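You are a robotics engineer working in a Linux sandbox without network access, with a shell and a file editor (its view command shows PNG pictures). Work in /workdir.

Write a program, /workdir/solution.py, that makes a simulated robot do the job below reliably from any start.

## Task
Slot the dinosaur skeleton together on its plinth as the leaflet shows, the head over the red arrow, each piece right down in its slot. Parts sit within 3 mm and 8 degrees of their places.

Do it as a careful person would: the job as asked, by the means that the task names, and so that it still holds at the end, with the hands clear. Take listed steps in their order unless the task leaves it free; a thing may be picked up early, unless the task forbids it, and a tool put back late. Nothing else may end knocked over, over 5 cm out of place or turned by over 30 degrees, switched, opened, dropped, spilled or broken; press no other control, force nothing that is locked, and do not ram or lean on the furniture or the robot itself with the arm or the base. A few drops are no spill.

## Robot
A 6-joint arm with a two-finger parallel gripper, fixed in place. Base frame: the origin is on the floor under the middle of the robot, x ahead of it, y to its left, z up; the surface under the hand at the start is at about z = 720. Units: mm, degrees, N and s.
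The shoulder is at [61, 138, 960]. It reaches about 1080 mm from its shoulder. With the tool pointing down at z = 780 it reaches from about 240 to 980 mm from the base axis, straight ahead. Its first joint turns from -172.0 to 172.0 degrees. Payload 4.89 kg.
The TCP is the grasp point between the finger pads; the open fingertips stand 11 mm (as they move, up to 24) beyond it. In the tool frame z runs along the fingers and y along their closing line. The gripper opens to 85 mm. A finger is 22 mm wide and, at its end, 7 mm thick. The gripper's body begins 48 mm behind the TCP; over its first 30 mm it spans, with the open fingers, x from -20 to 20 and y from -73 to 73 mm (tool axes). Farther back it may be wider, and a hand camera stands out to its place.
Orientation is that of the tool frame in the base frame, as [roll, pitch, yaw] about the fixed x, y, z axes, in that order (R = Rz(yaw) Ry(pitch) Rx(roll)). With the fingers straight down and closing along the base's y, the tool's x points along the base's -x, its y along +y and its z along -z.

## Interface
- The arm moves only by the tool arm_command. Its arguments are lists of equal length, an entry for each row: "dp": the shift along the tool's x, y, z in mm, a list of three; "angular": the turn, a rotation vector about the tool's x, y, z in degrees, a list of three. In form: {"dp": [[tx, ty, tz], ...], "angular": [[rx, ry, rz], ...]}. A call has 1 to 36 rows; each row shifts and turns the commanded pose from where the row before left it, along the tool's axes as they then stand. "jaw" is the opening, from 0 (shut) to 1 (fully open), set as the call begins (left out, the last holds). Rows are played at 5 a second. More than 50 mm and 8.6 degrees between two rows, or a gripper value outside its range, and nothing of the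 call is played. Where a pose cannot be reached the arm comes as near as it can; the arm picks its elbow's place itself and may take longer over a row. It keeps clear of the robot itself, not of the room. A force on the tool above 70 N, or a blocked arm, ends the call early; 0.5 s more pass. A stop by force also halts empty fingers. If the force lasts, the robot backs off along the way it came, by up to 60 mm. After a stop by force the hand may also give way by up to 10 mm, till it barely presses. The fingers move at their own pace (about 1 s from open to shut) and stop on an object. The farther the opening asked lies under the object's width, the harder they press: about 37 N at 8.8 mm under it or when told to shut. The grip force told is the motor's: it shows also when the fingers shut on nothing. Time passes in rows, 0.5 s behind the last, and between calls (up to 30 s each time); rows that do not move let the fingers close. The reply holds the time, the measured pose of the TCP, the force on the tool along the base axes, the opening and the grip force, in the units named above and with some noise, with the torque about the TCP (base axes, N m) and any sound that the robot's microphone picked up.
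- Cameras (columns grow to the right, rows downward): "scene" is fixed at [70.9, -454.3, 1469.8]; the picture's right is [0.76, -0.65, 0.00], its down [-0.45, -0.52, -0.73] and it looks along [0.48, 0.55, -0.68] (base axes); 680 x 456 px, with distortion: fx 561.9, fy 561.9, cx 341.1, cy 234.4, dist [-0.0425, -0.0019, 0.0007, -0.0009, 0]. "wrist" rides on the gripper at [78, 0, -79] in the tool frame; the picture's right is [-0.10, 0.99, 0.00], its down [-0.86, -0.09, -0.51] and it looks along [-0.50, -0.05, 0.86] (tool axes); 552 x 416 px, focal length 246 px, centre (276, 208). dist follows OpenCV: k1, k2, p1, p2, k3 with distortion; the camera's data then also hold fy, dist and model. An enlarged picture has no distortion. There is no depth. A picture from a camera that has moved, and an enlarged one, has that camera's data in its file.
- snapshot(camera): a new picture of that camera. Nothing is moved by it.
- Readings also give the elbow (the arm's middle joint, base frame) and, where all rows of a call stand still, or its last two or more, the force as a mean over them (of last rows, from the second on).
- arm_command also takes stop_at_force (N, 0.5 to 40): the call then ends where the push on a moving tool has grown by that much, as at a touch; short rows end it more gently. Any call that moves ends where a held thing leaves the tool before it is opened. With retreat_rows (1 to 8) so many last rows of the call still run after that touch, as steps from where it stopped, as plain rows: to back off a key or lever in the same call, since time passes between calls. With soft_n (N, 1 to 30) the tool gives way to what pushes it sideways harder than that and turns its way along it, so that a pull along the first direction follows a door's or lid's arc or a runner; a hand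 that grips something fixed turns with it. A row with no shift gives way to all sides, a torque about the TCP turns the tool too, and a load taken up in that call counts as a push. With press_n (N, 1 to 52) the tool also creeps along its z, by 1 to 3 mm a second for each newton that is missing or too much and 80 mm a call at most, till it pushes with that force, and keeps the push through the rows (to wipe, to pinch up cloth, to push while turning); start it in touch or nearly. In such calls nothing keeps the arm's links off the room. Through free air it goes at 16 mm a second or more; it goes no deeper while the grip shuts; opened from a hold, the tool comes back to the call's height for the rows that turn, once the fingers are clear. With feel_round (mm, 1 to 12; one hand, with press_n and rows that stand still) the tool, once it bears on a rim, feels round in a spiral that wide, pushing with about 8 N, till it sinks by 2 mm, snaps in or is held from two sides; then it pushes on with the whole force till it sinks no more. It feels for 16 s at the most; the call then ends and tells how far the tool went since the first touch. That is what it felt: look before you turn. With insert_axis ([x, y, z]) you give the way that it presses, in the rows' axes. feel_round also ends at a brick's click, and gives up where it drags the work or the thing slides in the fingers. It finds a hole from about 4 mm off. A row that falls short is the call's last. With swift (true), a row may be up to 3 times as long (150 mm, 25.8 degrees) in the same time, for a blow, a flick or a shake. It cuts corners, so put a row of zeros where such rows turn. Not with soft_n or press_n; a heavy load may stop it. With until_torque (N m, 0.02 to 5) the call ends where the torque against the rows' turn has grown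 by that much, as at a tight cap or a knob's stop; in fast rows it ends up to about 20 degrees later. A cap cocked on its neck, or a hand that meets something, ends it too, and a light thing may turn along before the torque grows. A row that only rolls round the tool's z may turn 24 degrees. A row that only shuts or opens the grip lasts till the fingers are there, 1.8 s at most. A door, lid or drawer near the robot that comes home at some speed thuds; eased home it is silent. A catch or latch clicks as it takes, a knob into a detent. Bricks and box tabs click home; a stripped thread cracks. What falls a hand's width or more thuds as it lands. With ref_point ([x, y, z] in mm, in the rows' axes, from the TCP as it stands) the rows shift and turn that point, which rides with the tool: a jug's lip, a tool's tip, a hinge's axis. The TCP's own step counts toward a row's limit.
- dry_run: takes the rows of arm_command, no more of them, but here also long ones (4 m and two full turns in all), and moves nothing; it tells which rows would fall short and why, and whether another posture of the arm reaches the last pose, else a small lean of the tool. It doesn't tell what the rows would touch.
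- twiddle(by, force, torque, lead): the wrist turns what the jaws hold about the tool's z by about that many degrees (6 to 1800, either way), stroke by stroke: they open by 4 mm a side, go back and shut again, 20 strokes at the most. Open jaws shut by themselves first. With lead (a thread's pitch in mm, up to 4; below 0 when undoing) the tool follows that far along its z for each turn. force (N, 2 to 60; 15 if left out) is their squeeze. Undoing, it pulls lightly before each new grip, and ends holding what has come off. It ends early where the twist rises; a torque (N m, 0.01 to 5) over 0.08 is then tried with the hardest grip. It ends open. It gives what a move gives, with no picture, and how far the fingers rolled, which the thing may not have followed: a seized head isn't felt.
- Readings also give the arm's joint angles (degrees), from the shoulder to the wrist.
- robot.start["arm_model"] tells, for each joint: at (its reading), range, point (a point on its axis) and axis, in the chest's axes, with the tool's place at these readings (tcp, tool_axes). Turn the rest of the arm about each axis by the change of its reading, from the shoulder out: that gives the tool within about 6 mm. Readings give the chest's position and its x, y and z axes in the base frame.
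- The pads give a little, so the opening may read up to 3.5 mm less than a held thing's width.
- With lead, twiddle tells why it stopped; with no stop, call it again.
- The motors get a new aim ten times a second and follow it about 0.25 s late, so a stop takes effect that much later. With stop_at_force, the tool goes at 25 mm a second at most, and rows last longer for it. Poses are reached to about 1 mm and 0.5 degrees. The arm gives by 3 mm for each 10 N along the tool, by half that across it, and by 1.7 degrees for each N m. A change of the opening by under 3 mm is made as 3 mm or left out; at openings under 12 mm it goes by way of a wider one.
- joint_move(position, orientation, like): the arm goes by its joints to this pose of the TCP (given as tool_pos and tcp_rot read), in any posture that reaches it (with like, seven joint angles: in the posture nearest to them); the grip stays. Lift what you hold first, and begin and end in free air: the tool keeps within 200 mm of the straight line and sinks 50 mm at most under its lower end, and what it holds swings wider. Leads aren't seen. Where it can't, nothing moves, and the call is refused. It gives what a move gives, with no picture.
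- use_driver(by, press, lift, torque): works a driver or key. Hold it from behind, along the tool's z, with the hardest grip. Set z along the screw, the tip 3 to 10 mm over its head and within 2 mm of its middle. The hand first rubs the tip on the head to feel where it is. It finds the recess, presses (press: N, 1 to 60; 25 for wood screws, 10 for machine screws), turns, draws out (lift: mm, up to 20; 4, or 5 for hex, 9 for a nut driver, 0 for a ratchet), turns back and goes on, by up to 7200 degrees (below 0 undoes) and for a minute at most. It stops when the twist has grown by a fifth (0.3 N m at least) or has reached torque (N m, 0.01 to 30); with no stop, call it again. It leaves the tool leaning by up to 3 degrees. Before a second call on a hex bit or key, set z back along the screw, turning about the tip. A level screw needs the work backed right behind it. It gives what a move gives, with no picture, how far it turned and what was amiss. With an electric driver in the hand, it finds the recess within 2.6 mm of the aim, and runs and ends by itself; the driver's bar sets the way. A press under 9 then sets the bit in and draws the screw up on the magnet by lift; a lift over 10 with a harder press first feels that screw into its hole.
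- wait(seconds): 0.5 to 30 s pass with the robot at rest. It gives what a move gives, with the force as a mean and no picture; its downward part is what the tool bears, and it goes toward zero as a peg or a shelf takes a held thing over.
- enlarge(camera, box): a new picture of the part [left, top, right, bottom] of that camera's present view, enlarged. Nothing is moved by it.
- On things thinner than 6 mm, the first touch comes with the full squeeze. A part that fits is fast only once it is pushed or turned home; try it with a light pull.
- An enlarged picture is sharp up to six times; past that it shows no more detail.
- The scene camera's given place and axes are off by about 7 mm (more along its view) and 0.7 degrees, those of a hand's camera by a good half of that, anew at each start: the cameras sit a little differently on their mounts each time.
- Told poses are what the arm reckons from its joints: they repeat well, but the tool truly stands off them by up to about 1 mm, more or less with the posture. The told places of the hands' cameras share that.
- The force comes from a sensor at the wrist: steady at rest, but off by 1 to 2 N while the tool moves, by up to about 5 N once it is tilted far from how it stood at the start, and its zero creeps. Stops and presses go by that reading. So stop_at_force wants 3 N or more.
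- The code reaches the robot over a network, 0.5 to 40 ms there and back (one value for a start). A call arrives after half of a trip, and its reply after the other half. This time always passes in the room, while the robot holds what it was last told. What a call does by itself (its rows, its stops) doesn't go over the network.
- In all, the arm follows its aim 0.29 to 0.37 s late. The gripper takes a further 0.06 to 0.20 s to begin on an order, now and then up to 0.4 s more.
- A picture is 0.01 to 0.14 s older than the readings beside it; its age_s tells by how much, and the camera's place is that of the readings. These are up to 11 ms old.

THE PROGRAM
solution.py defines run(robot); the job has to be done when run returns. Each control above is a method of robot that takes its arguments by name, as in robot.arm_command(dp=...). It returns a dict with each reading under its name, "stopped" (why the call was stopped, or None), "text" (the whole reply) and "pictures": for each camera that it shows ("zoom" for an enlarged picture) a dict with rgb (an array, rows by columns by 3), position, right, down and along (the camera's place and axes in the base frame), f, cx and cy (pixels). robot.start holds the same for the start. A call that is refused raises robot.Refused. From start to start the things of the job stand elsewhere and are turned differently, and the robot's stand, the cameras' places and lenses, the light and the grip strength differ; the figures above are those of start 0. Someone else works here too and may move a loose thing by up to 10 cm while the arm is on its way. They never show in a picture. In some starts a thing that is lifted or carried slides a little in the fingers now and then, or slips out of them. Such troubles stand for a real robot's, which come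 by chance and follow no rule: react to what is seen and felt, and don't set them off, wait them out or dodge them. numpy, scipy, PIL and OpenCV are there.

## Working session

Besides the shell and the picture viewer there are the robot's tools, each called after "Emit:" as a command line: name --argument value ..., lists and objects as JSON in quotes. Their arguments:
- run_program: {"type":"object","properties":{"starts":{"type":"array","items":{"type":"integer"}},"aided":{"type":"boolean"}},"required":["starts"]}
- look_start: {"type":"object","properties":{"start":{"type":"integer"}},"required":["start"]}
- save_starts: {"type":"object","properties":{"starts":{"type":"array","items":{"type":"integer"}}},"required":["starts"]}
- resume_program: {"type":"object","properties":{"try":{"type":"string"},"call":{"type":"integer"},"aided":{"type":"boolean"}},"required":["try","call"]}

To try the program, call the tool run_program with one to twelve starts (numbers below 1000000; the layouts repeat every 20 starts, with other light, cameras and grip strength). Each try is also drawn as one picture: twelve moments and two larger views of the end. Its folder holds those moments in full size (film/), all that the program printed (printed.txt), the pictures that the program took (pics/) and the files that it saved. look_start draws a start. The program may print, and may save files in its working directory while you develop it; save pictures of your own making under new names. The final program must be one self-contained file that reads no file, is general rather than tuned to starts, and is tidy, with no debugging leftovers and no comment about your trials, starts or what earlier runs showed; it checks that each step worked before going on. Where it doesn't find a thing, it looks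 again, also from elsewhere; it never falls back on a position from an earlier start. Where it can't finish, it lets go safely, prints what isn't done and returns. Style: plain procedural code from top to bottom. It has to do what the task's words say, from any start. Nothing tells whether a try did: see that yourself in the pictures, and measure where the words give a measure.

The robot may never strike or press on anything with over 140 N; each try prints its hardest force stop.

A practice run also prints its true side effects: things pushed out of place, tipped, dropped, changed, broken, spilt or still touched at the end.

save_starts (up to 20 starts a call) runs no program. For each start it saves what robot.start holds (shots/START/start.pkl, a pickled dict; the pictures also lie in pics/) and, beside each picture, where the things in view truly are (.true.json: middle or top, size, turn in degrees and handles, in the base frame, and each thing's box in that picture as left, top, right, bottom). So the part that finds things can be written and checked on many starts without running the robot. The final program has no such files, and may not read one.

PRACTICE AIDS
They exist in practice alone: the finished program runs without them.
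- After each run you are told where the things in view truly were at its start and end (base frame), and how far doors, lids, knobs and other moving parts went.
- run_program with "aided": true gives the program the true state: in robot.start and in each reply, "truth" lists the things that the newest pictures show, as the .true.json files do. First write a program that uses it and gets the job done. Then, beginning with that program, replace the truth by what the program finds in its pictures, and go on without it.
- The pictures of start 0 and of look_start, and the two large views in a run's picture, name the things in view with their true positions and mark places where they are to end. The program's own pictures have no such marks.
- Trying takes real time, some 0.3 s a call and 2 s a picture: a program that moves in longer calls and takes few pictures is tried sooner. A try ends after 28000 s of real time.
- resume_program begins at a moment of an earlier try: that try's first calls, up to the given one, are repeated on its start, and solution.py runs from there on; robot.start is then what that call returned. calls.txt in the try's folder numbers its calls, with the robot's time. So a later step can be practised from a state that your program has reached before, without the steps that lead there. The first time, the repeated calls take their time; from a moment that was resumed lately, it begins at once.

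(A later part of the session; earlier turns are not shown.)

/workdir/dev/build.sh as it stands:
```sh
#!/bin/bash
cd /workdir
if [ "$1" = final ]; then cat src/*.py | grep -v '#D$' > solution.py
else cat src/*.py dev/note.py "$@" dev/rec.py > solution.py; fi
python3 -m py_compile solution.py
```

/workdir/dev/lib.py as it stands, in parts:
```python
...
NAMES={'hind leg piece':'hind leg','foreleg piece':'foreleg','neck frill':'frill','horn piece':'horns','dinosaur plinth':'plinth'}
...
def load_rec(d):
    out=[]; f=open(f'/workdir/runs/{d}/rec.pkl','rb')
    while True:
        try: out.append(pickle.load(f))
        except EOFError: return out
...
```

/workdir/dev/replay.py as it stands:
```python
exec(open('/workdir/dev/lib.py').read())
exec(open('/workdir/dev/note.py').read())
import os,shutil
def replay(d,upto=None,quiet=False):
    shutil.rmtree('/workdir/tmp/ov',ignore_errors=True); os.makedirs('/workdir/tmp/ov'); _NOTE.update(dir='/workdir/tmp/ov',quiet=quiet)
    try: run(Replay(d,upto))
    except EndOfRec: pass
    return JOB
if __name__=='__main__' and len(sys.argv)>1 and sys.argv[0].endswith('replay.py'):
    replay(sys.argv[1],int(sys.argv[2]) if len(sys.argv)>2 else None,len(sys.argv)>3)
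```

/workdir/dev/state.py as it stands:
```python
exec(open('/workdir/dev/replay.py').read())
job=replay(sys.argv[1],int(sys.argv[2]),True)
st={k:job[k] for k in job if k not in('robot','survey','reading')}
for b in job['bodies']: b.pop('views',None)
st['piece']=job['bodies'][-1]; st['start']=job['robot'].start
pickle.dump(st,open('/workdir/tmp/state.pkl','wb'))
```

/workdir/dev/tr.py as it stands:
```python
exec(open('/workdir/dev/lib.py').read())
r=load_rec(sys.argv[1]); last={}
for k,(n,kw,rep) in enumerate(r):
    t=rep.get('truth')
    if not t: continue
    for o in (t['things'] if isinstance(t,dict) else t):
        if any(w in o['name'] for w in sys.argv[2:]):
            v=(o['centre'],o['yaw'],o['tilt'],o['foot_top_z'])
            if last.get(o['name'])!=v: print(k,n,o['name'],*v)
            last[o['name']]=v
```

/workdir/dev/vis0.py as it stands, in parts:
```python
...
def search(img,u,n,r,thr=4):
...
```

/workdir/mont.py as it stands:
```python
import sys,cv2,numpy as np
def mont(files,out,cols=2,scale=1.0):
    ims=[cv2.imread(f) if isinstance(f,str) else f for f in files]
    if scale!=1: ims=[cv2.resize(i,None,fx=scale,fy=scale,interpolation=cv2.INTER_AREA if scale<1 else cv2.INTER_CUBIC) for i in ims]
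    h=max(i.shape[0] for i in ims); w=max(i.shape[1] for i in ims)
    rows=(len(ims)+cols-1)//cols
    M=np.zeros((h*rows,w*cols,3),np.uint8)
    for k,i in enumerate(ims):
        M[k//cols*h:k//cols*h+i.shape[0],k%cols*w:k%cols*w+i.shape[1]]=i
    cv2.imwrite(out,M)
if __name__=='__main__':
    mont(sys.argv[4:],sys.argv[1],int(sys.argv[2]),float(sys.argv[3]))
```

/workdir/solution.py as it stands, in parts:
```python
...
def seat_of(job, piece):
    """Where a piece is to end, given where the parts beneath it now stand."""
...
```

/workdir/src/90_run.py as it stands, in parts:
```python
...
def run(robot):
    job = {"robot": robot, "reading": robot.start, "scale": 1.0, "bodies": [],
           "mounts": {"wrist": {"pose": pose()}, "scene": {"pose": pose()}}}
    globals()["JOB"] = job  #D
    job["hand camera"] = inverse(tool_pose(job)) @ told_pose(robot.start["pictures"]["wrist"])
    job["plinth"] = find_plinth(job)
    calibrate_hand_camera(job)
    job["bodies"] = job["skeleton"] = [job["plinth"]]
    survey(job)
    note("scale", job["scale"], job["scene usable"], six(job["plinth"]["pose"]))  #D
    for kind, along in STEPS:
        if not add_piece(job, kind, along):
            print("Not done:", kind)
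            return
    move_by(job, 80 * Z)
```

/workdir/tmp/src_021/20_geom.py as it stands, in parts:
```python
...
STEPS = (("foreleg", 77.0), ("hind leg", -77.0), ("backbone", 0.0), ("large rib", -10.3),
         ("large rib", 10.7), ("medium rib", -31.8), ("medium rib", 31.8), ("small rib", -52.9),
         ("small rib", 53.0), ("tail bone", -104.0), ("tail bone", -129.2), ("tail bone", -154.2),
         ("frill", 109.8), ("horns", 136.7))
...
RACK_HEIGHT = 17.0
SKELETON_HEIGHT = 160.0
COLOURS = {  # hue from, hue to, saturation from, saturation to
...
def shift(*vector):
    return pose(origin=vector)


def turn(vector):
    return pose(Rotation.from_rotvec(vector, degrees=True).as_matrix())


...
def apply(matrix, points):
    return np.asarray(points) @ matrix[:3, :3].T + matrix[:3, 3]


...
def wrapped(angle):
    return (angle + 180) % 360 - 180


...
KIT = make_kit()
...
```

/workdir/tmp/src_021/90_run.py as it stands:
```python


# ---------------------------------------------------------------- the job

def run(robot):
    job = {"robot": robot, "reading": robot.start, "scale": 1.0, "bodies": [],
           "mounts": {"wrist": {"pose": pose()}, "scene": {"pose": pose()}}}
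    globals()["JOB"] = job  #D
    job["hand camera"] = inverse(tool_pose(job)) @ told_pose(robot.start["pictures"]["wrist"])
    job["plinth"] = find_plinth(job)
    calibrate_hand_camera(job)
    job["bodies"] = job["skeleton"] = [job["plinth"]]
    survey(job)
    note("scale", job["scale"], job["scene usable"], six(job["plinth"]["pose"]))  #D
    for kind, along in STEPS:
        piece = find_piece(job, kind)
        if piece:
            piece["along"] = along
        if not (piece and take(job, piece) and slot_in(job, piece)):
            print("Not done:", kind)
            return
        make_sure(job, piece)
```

Emit:
run_program --starts '[5,8,0,13]' --aided true

```text
start 5: the program ran to its end; ended at 85 s after 53 calls; force stops 0; side effects: dino fore is still touched; picture: runs/024_start5/film.png
truly, at the start (base frame, mm): hind leg piece middle [564.0, 99.0, 782.0], turned 87.0 degrees; foreleg piece middle [541.0, -311.0, 782.0], turned 87.0 degrees; backbone middle [713.0, -65.0, 758.0], turned 98.0 degrees; small rib middle [570.0, 200.0, 762.0], turned 87.0 degrees; medium rib middle [538.0, -379.0, 768.0], turned 87.0 degrees; large rib middle [568.0, 166.0, 773.0], turned 87.0 degrees; large rib middle [511.0, -450.0, 772.0], turned 93.0 degrees; medium rib middle [574.0, 267.0, 768.0], turned 87.0 degrees; small rib middle [543.0, -278.0, 762.0], turned 87.0 degrees; tail bone middle [566.0, 133.0, 748.0], turned 87.0 degrees; tail bone middle [572.0, 234.0, 748.0], turned 87.0 degrees; tail bone middle [536.0, -413.0, 748.0], turned 87.0 degrees; neck frill middle [676.0, -394.0, 763.0], turned 87.0 degrees; horn piece middle [538.0, -345.0, 755.0], turned 87.0 degrees; dinosaur plinth middle [603.0, -92.0, 734.0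], turned -93.0 degrees; black work board middle [598.0, -92.0, 728.0], turned -93.0 degrees
truly, at the end (base frame, mm): hind leg piece middle [564.0, 99.0, 782.0], turned 87.0 degrees; foreleg piece middle [599.0, -171.0, 785.0], turned 87.0 degrees; backbone middle [713.0, -65.0, 758.0], turned 98.0 degrees; small rib middle [570.0, 200.0, 762.0], turned 87.0 degrees; medium rib middle [538.0, -379.0, 768.0], turned 87.0 degrees; large rib middle [568.0, 166.0, 773.0], turned 87.0 degrees; medium rib middle [574.0, 267.0, 768.0], turned 87.0 degrees; small rib middle [543.0, -278.0, 762.0], turned 87.0 degrees; tail bone middle [566.0, 133.0, 748.0], turned 87.0 degrees; tail bone middle [572.0, 234.0, 748.0], turned 87.0 degrees; tail bone middle [536.0, -413.0, 748.0], turned 87.0 degrees; neck frill middle [676.0, -394.0, 763.0], turned 87.0 degrees; horn piece middle [538.0, -345.0, 755.0], turned 87.0 degrees; dinosaur plinth middle [603.0, -92.0, 734.0], turned -93.0 degrees; black work board middle [598.0, -92.0, 728.0], turned -93.0 degrees; leaflet middle [912.0, -165.0, 848.0], turned -81.0 degrees
Traceback (most recent call last):
  File "solution.py", line 1327, in run
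    try: _run(_Rec(robot))
         ~~~~^^^^^^^^^^^^^
  File "solution.py", line 1289, in run
    if not add_piece(job, kind, along):
           ~~~~~~~~~^^^^^^^^^^^^^^^^^^
  File "solution.py", line 1270, in add_piece
    if slot_in(job, piece):
       ~~~~~~~^^^^^^^^^^^^
  File "solution.py", line 1179, in slot_in
    ease_off(job, piece)
    ~~~~~~~~^^^^^^^^^^^^
  File "solution.py", line 1139, in ease_off
    move_by(job, ARM_GIVE * max(load_on(job, piece)[1] - 4, 0) * Z)
                 ^^^^^^^^
NameError: name 'ARM_GIVE' is not defined

cpu 14

start 8: the program ran to its end; ended at 94 s after 61 calls; force stops 0; side effects: dino fore is still touched; picture: runs/024_start8/film.png
truly, at the start (base frame, mm): hind leg piece middle [656.0, 242.0, 776.0], turned 86.0 degrees; foreleg piece middle [622.0, -231.0, 776.0], turned 86.0 degrees; backbone middle [808.0, 21.0, 755.0], turned 86.0 degrees; small rib middle [658.0, 275.0, 756.0], turned 86.0 degrees; medium rib middle [617.0, -298.0, 762.0], turned 86.0 degrees; large rib middle [651.0, 175.0, 768.0], turned 86.0 degrees; large rib middle [613.0, -364.0, 768.0], turned 86.0 degrees; medium rib middle [663.0, 342.0, 762.0], turned 86.0 degrees; small rib middle [625.0, -197.0, 756.0], turned 86.0 degrees; tail bone middle [653.0, 209.0, 742.0], turned -93.0 degrees; tail bone middle [660.0, 309.0, 742.0], turned 86.0 degrees; tail bone middle [615.0, -331.0, 742.0], turned 86.0 degrees; neck frill middle [754.0, -315.0, 757.0], turned 86.0 degrees; horn piece middle [618.0, -264.0, 749.0], turned 86.0 degrees; dinosaur plinth middle [687.0, -15.0, 729.0], turned -94.0 degrees; black work board middle [682.0, -14.0, 723.0], turned -94.0 degrees
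truly, at the end (base frame, mm): hind leg piece middle [656.0, 242.0, 776.0], turned 86.0 degrees; foreleg piece middle [681.0, -93.0, 779.0], turned 86.0 degrees; backbone middle [808.0, 21.0, 755.0], turned 86.0 degrees; small rib middle [658.0, 275.0, 756.0], turned 86.0 degrees; medium rib middle [617.0, -298.0, 762.0], turned 86.0 degrees; large rib middle [651.0, 175.0, 768.0], turned 86.0 degrees; large rib middle [613.0, -364.0, 768.0], turned 86.0 degrees; medium rib middle [663.0, 342.0, 762.0], turned 86.0 degrees; small rib middle [625.0, -197.0, 756.0], turned 86.0 degrees; tail bone middle [653.0, 209.0, 742.0], turned -93.0 degrees; tail bone middle [660.0, 309.0, 742.0], turned 86.0 degrees; tail bone middle [615.0, -331.0, 742.0], turned 86.0 degrees; neck frill middle [754.0, -315.0, 757.0], turned 86.0 degrees; horn piece middle [618.0, -264.0, 749.0], turned 86.0 degrees; dinosaur plinth middle [687.0, -15.0, 729.0], turned -94.0 degrees; black work board middle [682.0, -14.0, 723.0], turned -94.0 degrees
Traceback (most recent call last):
  File "solution.py", line 1327, in run
    try: _run(_Rec(robot))
         ~~~~^^^^^^^^^^^^^
  File "solution.py", line 1289, in run
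    if not add_piece(job, kind, along):
           ~~~~~~~~~^^^^^^^^^^^^^^^^^^
  File "solution.py", line 1270, in add_piece
    if slot_in(job, piece):
       ~~~~~~~^^^^^^^^^^^^
  File "solution.py", line 1179, in slot_in
    ease_off(job, piece)
    ~~~~~~~~^^^^^^^^^^^^
  File "solution.py", line 1139, in ease_off
    move_by(job, ARM_GIVE * max(load_on(job, piece)[1] - 4, 0) * Z)
                 ^^^^^^^^
NameError: name 'ARM_GIVE' is not defined

cpu 15

start 0: the program ran to its end; ended at 82 s after 53 calls; force stops 0; side effects: dino fore is still touched; picture: runs/024_start0/film.png
truly, at the start (base frame, mm): hind leg piece middle [541.0, -304.0, 786.0], turned 93.0 degrees; foreleg piece middle [534.0, -171.0, 786.0], turned 93.0 degrees; backbone middle [684.0, 86.0, 762.0], turned 102.0 degrees; small rib middle [503.0, 333.0, 766.0], turned 93.0 degrees; medium rib middle [537.0, -238.0, 772.0], turned 93.0 degrees; large rib middle [509.0, 234.0, 778.0], turned 93.0 degrees; large rib middle [505.0, 300.0, 778.0], turned 93.0 degrees; medium rib middle [499.0, 400.0, 772.0], turned 93.0 degrees; small rib middle [532.0, -138.0, 766.0], turned 93.0 degrees; tail bone middle [508.0, 267.0, 752.0], turned 93.0 degrees; tail bone middle [502.0, 367.0, 752.0], turned 93.0 degrees; tail bone middle [540.0, -271.0, 752.0], turned 93.0 degrees; neck frill middle [675.0, -238.0, 767.0], turned 93.0 degrees; horn piece middle [534.0, -205.0, 759.0], turned 93.0 degrees; dinosaur plinth middle [569.0, 51.0, 739.0], turned -87.0 degrees; black work board middle [564.0, 50.0, 733.0], turned -87.0 degrees
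truly, at the end (base frame, mm): hind leg piece middle [541.0, -304.0, 786.0], turned 93.0 degrees; foreleg piece middle [574.0, -28.0, 789.0], turned 93.0 degrees; backbone middle [684.0, 86.0, 762.0], turned 102.0 degrees; small rib middle [503.0, 333.0, 766.0], turned 93.0 degrees; medium rib middle [537.0, -238.0, 772.0], turned 93.0 degrees; large rib middle [509.0, 234.0, 778.0], turned 93.0 degrees; large rib middle [505.0, 300.0, 778.0], turned 93.0 degrees; medium rib middle [499.0, 400.0, 772.0], turned 93.0 degrees; small rib middle [532.0, -138.0, 766.0], turned 93.0 degrees; tail bone middle [508.0, 267.0, 752.0], turned 93.0 degrees; tail bone middle [502.0, 367.0, 752.0], turned 93.0 degrees; tail bone middle [540.0, -271.0, 752.0], turned 93.0 degrees; neck frill middle [675.0, -238.0, 767.0], turned 93.0 degrees; horn piece middle [534.0, -205.0, 759.0], turned 93.0 degrees; dinosaur plinth middle [569.0, 51.0, 739.0], turned -87.0 degrees; black work board middle [564.0, 50.0, 733.0], turned -87.0 degrees
Traceback (most recent call last):
  File "solution.py", line 1327, in run
    try: _run(_Rec(robot))
         ~~~~^^^^^^^^^^^^^
  File "solution.py", line 1289, in run
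    if not add_piece(job, kind, along):
           ~~~~~~~~~^^^^^^^^^^^^^^^^^^
  File "solution.py", line 1270, in add_piece
    if slot_in(job, piece):
       ~~~~~~~^^^^^^^^^^^^
  File "solution.py", line 1179, in slot_in
    ease_off(job, piece)
    ~~~~~~~~^^^^^^^^^^^^
  File "solution.py", line 1139, in ease_off
    move_by(job, ARM_GIVE * max(load_on(job, piece)[1] - 4, 0) * Z)
                 ^^^^^^^^
NameError: name 'ARM_GIVE' is not defined

cpu 14

start 13: the program ran to its end; ended at 86 s after 54 calls; force stops 0; side effects: dino fore is still touched; picture: runs/024_start13/film.png
truly, at the start (base frame, mm): hind leg piece middle [567.0, 379.0, 791.0], turned 96.0 degrees; foreleg piece middle [619.0, -90.0, 791.0], turned 96.0 degrees; backbone middle [755.0, 190.0, 770.0], turned 96.0 degrees; small rib middle [563.0, 412.0, 772.0], turned 96.0 degrees; medium rib middle [626.0, -157.0, 777.0], turned 96.0 degrees; large rib middle [574.0, 313.0, 783.0], turned 96.0 degrees; large rib middle [612.0, -243.0, 780.0], turned 85.0 degrees; medium rib middle [556.0, 479.0, 777.0], turned 96.0 degrees; small rib middle [615.0, -57.0, 772.0], turned 96.0 degrees; tail bone middle [571.0, 346.0, 757.0], turned 96.0 degrees; tail bone middle [560.0, 446.0, 757.0], turned 96.0 degrees; tail bone middle [630.0, -190.0, 757.0], turned 96.0 degrees; neck frill middle [763.0, -150.0, 773.0], turned -84.0 degrees; horn piece middle [621.0, -124.0, 764.0], turned 96.0 degrees
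truly, at the end (base frame, mm): hind leg piece middle [567.0, 379.0, 791.0], turned 96.0 degrees; foreleg piece middle [652.0, 55.0, 794.0], turned 96.0 degrees; backbone middle [755.0, 190.0, 770.0], turned 96.0 degrees; small rib middle [563.0, 412.0, 772.0], turned 96.0 degrees; medium rib middle [626.0, -157.0, 777.0], turned 96.0 degrees; large rib middle [574.0, 313.0, 783.0], turned 96.0 degrees; large rib middle [612.0, -243.0, 780.0], turned 85.0 degrees; medium rib middle [556.0, 479.0, 777.0], turned 96.0 degrees; small rib middle [615.0, -57.0, 772.0], turned 96.0 degrees; tail bone middle [571.0, 346.0, 757.0], turned 96.0 degrees; tail bone middle [560.0, 446.0, 757.0], turned 96.0 degrees; tail bone middle [630.0, -190.0, 757.0], turned 96.0 degrees; neck frill middle [763.0, -150.0, 773.0], turned -84.0 degrees; horn piece middle [621.0, -124.0, 764.0], turned 96.0 degrees; dinosaur plinth middle [643.0, 133.0, 744.0], turned -84.0 degrees; black work board middle [638.0, 133.0, 738.0], turned -84.0 degrees
Traceback (most recent call last):
  File "solution.py", line 1327, in run
    try: _run(_Rec(robot))
         ~~~~^^^^^^^^^^^^^
  File "solution.py", line 1289, in run
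    if not add_piece(job, kind, along):
           ~~~~~~~~~^^^^^^^^^^^^^^^^^^
  File "solution.py", line 1270, in add_piece
    if slot_in(job, piece):
       ~~~~~~~^^^^^^^^^^^^
  File "solution.py", line 1179, in slot_in
    ease_off(job, piece)
    ~~~~~~~~^^^^^^^^^^^^
  File "solution.py", line 1139, in ease_off
    move_by(job, ARM_GIVE * max(load_on(job, piece)[1] - 4, 0) * Z)
                 ^^^^^^^^
NameError: name 'ARM_GIVE' is not defined

cpu 14
```

```bash
cd /workdir && cat runs/022_start8/printed.txt | cut -c1-200; sed -i 's/^SKELETON_HEIGHT = 160.0/SKELETON_HEIGHT = 160.0\nARM_GIVE = 0.4  # mm for each newton along the tool/' src/20_geom.py && cat > dev/lint.py <<'E'
import symtable,builtins,sys
src=open('/workdir/solution.py').read(); top=symtable.symtable(src,'s','exec')
defined={s.get_name() for s in top.get_symbols() if s.is_assigned() or s.is_imported()}|set(dir(builtins)); used=set()
def walk(t):
    for s in t.get_symbols():
        if s.is_referenced() and (s.is_global() or t is top):
            used.add(s.get_name())
            if s.get_name() not in defined: print('UNDEFINED',s.get_name(),'in',t.get_name())
    for c in t.get_children(): walk(c)
walk(top)
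if len(sys.argv)>1 and sys.argv[1]=='final':
    print('unused',defined-used-set(dir(builtins))); print('long',[k+1 for k,l in enumerate(src.split('\n')) if len(l)>100], 'lines',src.count('\n'))
E
echo 'python3 dev/lint.py "$1"' >> dev/build.sh; dev/build.sh
cat > dev/score.py <<'E'
exec(open('/workdir/dev/lib.py').read())
import re,os
def score(things,scale):
    p=[o for o in things if 'plinth' in o['name']][0]
    job={'scale':scale,'skeleton':[{'kind':'plinth','pose':shift(*p['centre'])@turn(p['yaw']*Z)}]}
    out=[];worst=0
    for kind,along in STEPS:
        b={'kind':kind,'along':along}; b['pose']=seat_of(job,b); job['skeleton'].append(b)
        c=apply(b['pose'],np.r_[(KIT[kind]['low']+KIT[kind]['high'])/2*scale,0])
        cand=[o for o in things if NAMES.get(o['name'],o['name'])==kind]
        if not cand: out.append(kind[:2]+'?'); continue
        o=min(cand,key=lambda o:np.linalg.norm(o['centre']-c)); e=(o['centre']-c)@job['skeleton'][0]['pose'][:3,:3]
        a=max(abs(wrapped(2*(o['yaw']-p['yaw']))/2),o.get('tilt',0)); worst=max(worst,np.linalg.norm(e))
        if np.linalg.norm(e)>1.8 or a>3: out.append(f"{kind[:2]}{along:.0f}[{e[0]:.1f} {e[1]:.1f} {e[2]:.1f}]{a:.0f}")
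    return 'worst %.1f '%worst+' '.join(out[:6])
def last_things(d):
    sets=[]
    for n,kw,rep in load_rec(d)[-25:]:
        t=rep.get('truth')
        if t: sets.append(t['things'] if isinstance(t,dict) else t)
    things=[]
    for name in {o['name'] for s in sets for o in s}:
        things+=max([[o for o in s if o['name']==name] for s in sets[::-1]],key=len)
    return things
if sys.argv[0].endswith('score.py'):
  for pat in sys.argv[1:]:
    for d in sorted(glob.glob(f'/workdir/runs/{pat}*')):
        d=os.path.basename(d); N=open(f'/workdir/runs/{d}/notes.txt').read()
        scale=float(re.search(r'scale (\S+)',N)[1])/(1000 if 'permille' in N else 1)
        rock=[]
        for part in re.split(r'\d+ inspect ',N)[1:]:
            r=[abs(float(m)) for m in re.findall(r'push \[.*?\] \[.*?\] (\S+)',part)]
            if r and part[:2] in('ta','fr','ho'): rock.append('%.0f'%max(r))
        try: sc=score(last_things(d),scale)
        except Exception as e: sc='no truth'
        print(d,sc,'| rock',' '.join(rock),'| lifts',N.count(' lift '),'enters',N.count(' enter '),'regrips',N.count(' regrip '),'reseats',N.count(' reseat '),'inspects',N.count(' inspect '))
E
sed -i 's/note("scale", job\["scale"\],/note("scale", 1000 * job["scale"], "permille",/' src/90_run.py; dev/build.sh
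```

```text
Not done: medium rib
cpu 41
UNDEFINED draw in note
UNDEFINED draw in note
```

Emit:
run_program --starts '[5,8]' --aided true

```text
start 5: the program ran to its end; ended at 1026 s after 901 calls; force stops 0; side effects: none; picture: runs/025_start5/film.png
truly, at the start (base frame, mm): hind leg piece middle [564.0, 99.0, 782.0], turned 87.0 degrees; foreleg piece middle [541.0, -311.0, 782.0], turned 87.0 degrees; backbone middle [713.0, -65.0, 758.0], turned 98.0 degrees; small rib middle [570.0, 200.0, 762.0], turned 87.0 degrees; medium rib middle [538.0, -379.0, 768.0], turned 87.0 degrees; large rib middle [568.0, 166.0, 773.0], turned 87.0 degrees; large rib middle [511.0, -450.0, 772.0], turned 93.0 degrees; medium rib middle [574.0, 267.0, 768.0], turned 87.0 degrees; small rib middle [543.0, -278.0, 762.0], turned 87.0 degrees; tail bone middle [566.0, 133.0, 748.0], turned 87.0 degrees; tail bone middle [572.0, 234.0, 748.0], turned 87.0 degrees; tail bone middle [536.0, -413.0, 748.0], turned 87.0 degrees; neck frill middle [676.0, -394.0, 763.0], turned 87.0 degrees; horn piece middle [538.0, -345.0, 755.0], turned 87.0 degrees; dinosaur plinth middle [603.0, -92.0, 734.0], turned -93.0 degrees; black work board middle [598.0, -92.0, 728.0], turned -93.0 degrees
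truly, at the end (base frame, mm): hind leg piece middle [608.0, -12.0, 785.0], turned 87.0 degrees; foreleg piece middle [601.0, -171.0, 785.0], turned 87.0 degrees; backbone middle [605.0, -87.0, 829.0], turned -92.0 degrees; small rib middle [606.0, -37.0, 839.0], turned 88.0 degrees; medium rib middle [603.0, -125.0, 836.0], turned 88.0 degrees; large rib middle [604.0, -103.0, 833.0], turned 88.0 degrees; large rib middle [605.0, -81.0, 833.0], turned 88.0 degrees; medium rib middle [606.0, -58.0, 837.0], turned 88.0 degrees; small rib middle [602.0, -146.0, 838.0], turned 88.0 degrees; tail bone middle [608.0, 15.0, 839.0], turned 87.0 degrees; tail bone middle [609.0, 41.0, 831.0], turned 88.0 degrees; tail bone middle [611.0, 67.0, 823.0], turned 88.0 degrees; neck frill middle [600.0, -204.0, 855.0], turned 88.0 degrees; horn piece middle [599.0, -232.0, 848.0], turned 88.0 degrees; dinosaur plinth middle [604.0, -91.0, 734.0], turned -93.0 degrees; black work board middle [598.0, -92.0, 728.0], turned -93.0 degrees
cpu 122

start 8: the program ran to its end; ended at 117 s after 81 calls; force stops 0; side effects: none; picture: runs/025_start8/film.png
truly, at the start (base frame, mm): hind leg piece middle [656.0, 242.0, 776.0], turned 86.0 degrees; foreleg piece middle [622.0, -231.0, 776.0], turned 86.0 degrees; backbone middle [808.0, 21.0, 755.0], turned 86.0 degrees; small rib middle [658.0, 275.0, 756.0], turned 86.0 degrees; medium rib middle [617.0, -298.0, 762.0], turned 86.0 degrees; large rib middle [651.0, 175.0, 768.0], turned 86.0 degrees; large rib middle [613.0, -364.0, 768.0], turned 86.0 degrees; medium rib middle [663.0, 342.0, 762.0], turned 86.0 degrees; small rib middle [625.0, -197.0, 756.0], turned 86.0 degrees; tail bone middle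 [653.0, 209.0, 742.0], turned -93.0 degrees; tail bone middle [660.0, 309.0, 742.0], turned 86.0 degrees; tail bone middle [615.0, -331.0, 742.0], turned 86.0 degrees; neck frill middle [754.0, -315.0, 757.0], turned 86.0 degrees; horn piece middle [618.0, -264.0, 749.0], turned 86.0 degrees; dinosaur plinth middle [687.0, -15.0, 729.0], turned -94.0 degrees; black work board middle [682.0, -14.0, 723.0], turned -94.0 degrees
truly, at the end (base frame, mm): hind leg piece middle [712.0, 173.0, 731.0], turned -31.0 degrees; foreleg piece middle [681.0, -93.0, 779.0], turned 86.0 degrees; backbone middle [808.0, 21.0, 755.0], turned 86.0 degrees; small rib middle [658.0, 275.0, 756.0], turned 86.0 degrees; medium rib middle [617.0, -298.0, 762.0], turned 86.0 degrees; large rib middle [650.0, 180.0, 768.0], turned 86.0 degrees; large rib middle [613.0, -364.0, 768.0], turned 86.0 degrees; medium rib middle [663.0, 342.0, 762.0], turned 86.0 degrees; small rib middle [625.0, -197.0, 756.0], turned 86.0 degrees; tail bone middle [653.0, 209.0, 742.0], turned -93.0 degrees; tail bone middle [660.0, 309.0, 742.0], turned 86.0 degrees; tail bone middle [615.0, -331.0, 742.0], turned 86.0 degrees; neck frill middle [754.0, -315.0, 757.0], turned 86.0 degrees; horn piece middle [618.0, -264.0, 749.0], turned 86.0 degrees; dinosaur plinth middle [687.0, -15.0, 729.0], turned -94.0 degrees; black work board middle [682.0, -14.0, 723.0], turned -94.0 degrees
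Not done: hind leg
cpu 22
```

```bash
cd /workdir; python3 dev/score.py 025
```

```text
025_start5 worst 2.7 ta-104[0.7 -1.6 0.6]1 ta-129[0.6 -1.9 0.2]4 ta-154[0.2 -1.3 0.4]4 fr110[0.3 1.9 0.7]4 ho137[0.7 2.4 1.1]4 | rock 1 7 13 0 18 | lifts 14 enters 14 regrips 11 reseats 9 inspects 14
025_start8 worst 330.8 hi-77[-110.8 11.8 -48.4]100 ba0[-39.6 118.2 -67.9]0 la-10[-181.4 -50.5 -59.2]7 la11[-202.9 -50.5 -58.9]7 me-32[319.6 -50.1 -69.1]0 me32[254.8 -50.1 -68.2]0 | rock  | lifts 2 enters 1 regrips 0 reseats 0 inspects 2
```

```bash
cd /workdir && sed -n '/tail bone/,$p' runs/025_start5/notes.txt | grep 'BACK\|regrip\|reseat\|ease\|CHECK' | sed 's/  */ /g' | cut -c1-80 | awk '{printf "%s%s", $0, (NR%2? " | ":"\n")}'; tail -30 runs/025_start8/notes.txt | cut -c1-200; python3 dev/tr.py 025_start8 hind | tail; python3 mont.py tmp/m.png 2 1.0 $(ls runs/025_start8/film/* | tail -1) $(ls runs/025_start5/film/* | tail -1)
```

```text
355 ease [-0.01 -0.59 -0.02] [1.06 0.40 1.15] 0.51  | 361 BACK [0.72 0.22 0.37] [0.72 0.45 0.09]
363 CHECK tail bone [0.08 -0.52 -0.20] 0.92 | 420 ease [-0.10 -0.68 0.21] [0.74 4.44 -2.67] 4.84 
423 ease [0.08 -0.60 0.29] [1.19 1.05 -4.29] 4.60  | 426 ease [0.11 -0.15 -0.27] [0.41 -2.56 -2.10] 3.90 
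432 BACK [-0.73 12.74 -0.05] [-0.30 1.02 0.03] | 435 regrip 6.10 [0.40 -0.40 0.30]
437 reseat [0.23 -1.54 -0.56] [0.00 -0.10 2.10] stopped in row 16: the force on  | 444 BACK [1.13 0.46 0.03] [1.14 1.11 -0.06]
446 CHECK tail bone [-0.08 0.47 -0.23] 0.89 | 532 ease [0.61 -0.43 0.48] [-0.10 2.23 -1.74] 7.03 
535 ease [0.71 -1.14 -0.26] [-1.14 1.39 -0.69] 6.49  | 538 ease [0.62 0.30 -1.61] [-0.16 -0.21 2.61] 2.37 
544 BACK [0.72 15.83 0.54] [1.14 4.33 -0.38] | 547 regrip 6.10 [0.20 -0.50 1.00]
549 reseat [-0.04 -1.20 13.22] [0.70 -2.10 1.20] stopped in row 9: the force on  | 556 BACK [2.49 12.61 -0.15] [2.74 3.75 -0.53]
559 regrip 6.10 [0.80 0.10 0.40] | 561 reseat [-0.29 -0.64 11.23] [-0.10 -0.20 0.60] stopped in row 8: the force on
568 BACK [2.87 12.00 0.22] [3.10 3.67 -0.56] | 571 regrip 6.10 [-0.10 -0.10 0.70]
573 reseat [0.45 0.04 0.75] [-0.60 -0.60 1.20] stopped in row 16: the force on t | 580 BACK [0.82 0.41 -0.05] [0.84 3.18 -0.24]
583 regrip 6.10 [-0.10 0.20 0.30] | 585 reseat [0.06 -0.19 0.10] [1.00 -0.40 1.00] stopped in row 8: the force on th
592 BACK [0.19 0.34 -0.12] [0.19 0.24 -0.09] | 594 CHECK tail bone [0.45 -0.48 -1.25] 0.50
639 ease [-0.00 -0.11 0.16] [1.05 2.90 1.15] 0.10  | 645 BACK [0.19 0.33 0.37] [0.19 0.44 -0.05]
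647 CHECK frill [-0.13 -0.45 -0.06] 0.91 | 719 ease [0.71 -0.60 -0.12] [-0.17 0.90 0.81] -6.56 
722 ease [0.69 -0.38 -0.02] [-0.12 -0.06 -0.49] -6.96  | 725 ease [-0.07 1.31 0.20] [-0.47 -0.81 -1.94] -3.10 
731 BACK [-2.72 3.47 0.43] [-2.38 13.84 0.11] | 734 regrip 6.10 [1.40 -0.10 0.80]
736 reseat [0.60 -0.88 -0.86] [-1.70 2.00 11.70]  | 743 BACK [0.48 0.43 0.54] [0.48 0.48 -0.26]
745 CHECK horns [-0.49 1.56 -0.45] 0.63 | 748 regrip 6.10 [0.30 -1.60 0.70]
795 ease [-0.21 1.14 -0.49] [0.26 1.75 1.42] -5.52  | 798 ease [0.20 0.38 -0.61] [-1.54 -0.71 -0.85] -6.01 
801 ease [-0.48 2.33 -0.77] [-0.24 -1.00 -1.64] -3.41  | 807 BACK [-0.94 2.89 0.15] [-0.68 11.97 -0.04]
810 regrip 6.10 [0.10 0.30 0.90] | 812 reseat [0.03 1.28 0.71] [0.90 3.40 8.70] 
819 BACK [-1.03 0.21 0.14] [-1.03 -0.12 -0.34] | 821 CHECK horns [-0.83 5.51 -1.99] 0.56
824 regrip 6.10 [-0.10 -3.00 0.10] | 874 ease [3.02 2.90 -2.35] [1.49 -0.71 1.86] -8.36 
877 ease [4.27 1.49 -0.44] [0.94 -1.25 -1.84] -5.99  | 880 ease [3.46 3.78 0.66] [-0.17 -1.11 -2.14] -2.96 
886 BACK [-4.81 4.27 0.32] [-4.47 14.43 -1.08] | 889 regrip 6.10 [-0.80 -0.20 0.40]
891 reseat [0.38 -1.16 0.13] [0.10 4.60 11.00]  | 898 BACK [0.58 0.74 0.41] [0.58 0.66 0.16]
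900 CHECK horns [4.84 -0.82 2.20] 0.34 | 38   seen 0.89 0.44 [0.53 0.88]
40 grip 6.10 33.20 [-0.60 0.00 0.30] [0.05 -0.34 0.19 0.10 0.00 0.31]
41 lift 6.10 30.31 
44 plinth [0.98 0.98] [0.26 0.12 -0.22 -0.01]
46 joint foreleg [0.90 0.97] [-0.01 0.12 -0.18 0.13 -0.05 0.11]
48   enter [-0.34 7.47 -0.18] [0.05 3.50 0.60] -0.01 
48   push [-0.34 7.47 -0.18] [0.05 3.50 0.60] -0.01 
49   push [-0.21 5.17 0.13] [-0.53 4.30 -0.46] -0.01 
50   push [-0.34 3.07 -0.08] [-0.37 4.10 0.33] -0.01 
51   push [-0.14 0.27 -0.10] [0.48 3.90 0.97] -0.01 
52   push [-0.11 0.17 -0.18] [-1.52 7.90 -0.39] -0.01 
57 CHECK foreleg [-0.56 0.56 -0.05] 0.95
61 inspect hind leg 0.85 0.89 [656.30 241.68 722.26 89.92 -3.05 -3.42]
63 pregrasp 0.76 [656.30 241.74 722.27 89.95 -3.06 -3.43]
63   seen 0.80 0.72 [0.40 0.87]
65 grip 6.10 33.40 [0.00 0.10 0.50] [0.13 -0.05 0.19 -0.10 0.10 -0.03]
66 lift 6.10 30.31 
67 LOST time_s: 106.0
tool_pos: [644.1, 243.6, 1005.8]
tcp_rot: [-179.7, 0.3, 175.9]
force: [-0.3, -0.3, -0.7]
wrist_torque: [0.05, -0.02, -0.01]
opening: 0.0
gripper_force: 27.2
joint angles: [10.6, 19.6, 0.0, 87.1, 106.9, 90.4, 14.7]
elbow: [199.0, 33.1, 1360.0]
joints allow a turn about the tool's z of: [160.0, -190.0]
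chest position: [0.1, 0.0, 960.0]
chest axes: [[1.0, 0.0, 0.0], [0.0, 1.0, 0.0], [0.0, 0.0, 1.0]]
stopped in row 6: the held thing left the tool; the commanded pose is now the measured one
0 start hind leg piece [656.0, 242.0, 776.0] 86.0 0 [722.0, 830.0]
66 arm_command hind leg piece [643.0, 243.0, 807.0] 86.0 0 [752.0, 861.0]
67 arm_command hind leg piece [713.0, 174.0, 735.0] -30.0 102 [721.0, 750.0]
68 arm_command hind leg piece [712.0, 173.0, 731.0] -31.0 100 [719.0, 744.0]
```

View /workdir/tmp/m.png

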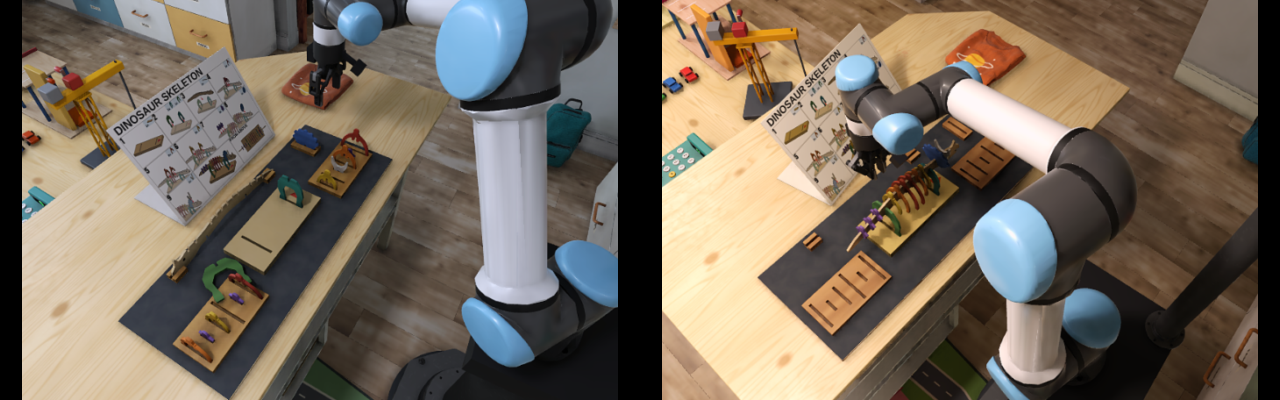

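```bash
cd /workdir && python3 dev/state.py 025_start5 461; grep -n " joint \| enter " runs/025_start5/notes.txt | tail -9 | cut -c1-60; cp -r src tmp/src_025; python3 - <<'E'
import pickle
exec(open('/workdir/dev/lib.py').read())
r=load_rec('025_start8')
seen={}
for n,kw,rep in r:
    t=rep.get('truth') or []
    for o in (t['things'] if isinstance(t,dict) else t): seen[o['name']]=o
for k in seen:
    if 'board' in k or 'leaf' in k or 'rack' in k: print(seen[k])
print(list(seen))
E
```

```text
257:474 joint tail bone [0.76 0.89] [0.53 0.28 -0.07 0.02 -0
258:474 joint backbone [0.91 0.71] [0.08 0.02 0.10 -0.19 -0.
259:476   enter [0.41 14.79 -0.46] [0.16 3.10 -0.53] -0.31 
332:608 joint frill [0.77 0.92] [0.41 0.82 -0.27 0.24 0.03 -
333:608 joint backbone [0.93 0.92] [0.06 0.07 0.12 -0.15 -0.
334:610   enter [-0.77 14.35 0.66] [-0.84 4.20 -0.64] 0.24 
365:661 joint horns [0.82 0.88] [-0.39 1.30 -0.02 0.30 0.10 
366:661 joint backbone [0.95 0.90] [0.09 0.07 -0.01 -0.16 -0
367:663   enter [0.06 15.35 0.62] [0.03 4.60 1.01] 0.11 
{'name': 'black work board', 'centre': [682.0, -14.0, 723.0], 'size': [787.0, 315.0, 26.0], 'yaw': -94.0, 'tilt': 0, 'foot_top_z': [710.0, 736.0]}
['hind leg piece', 'foreleg piece', 'backbone', 'small rib', 'medium rib', 'large rib', 'tail bone', 'neck frill', 'horn piece', 'dinosaur plinth', 'black work board']
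```

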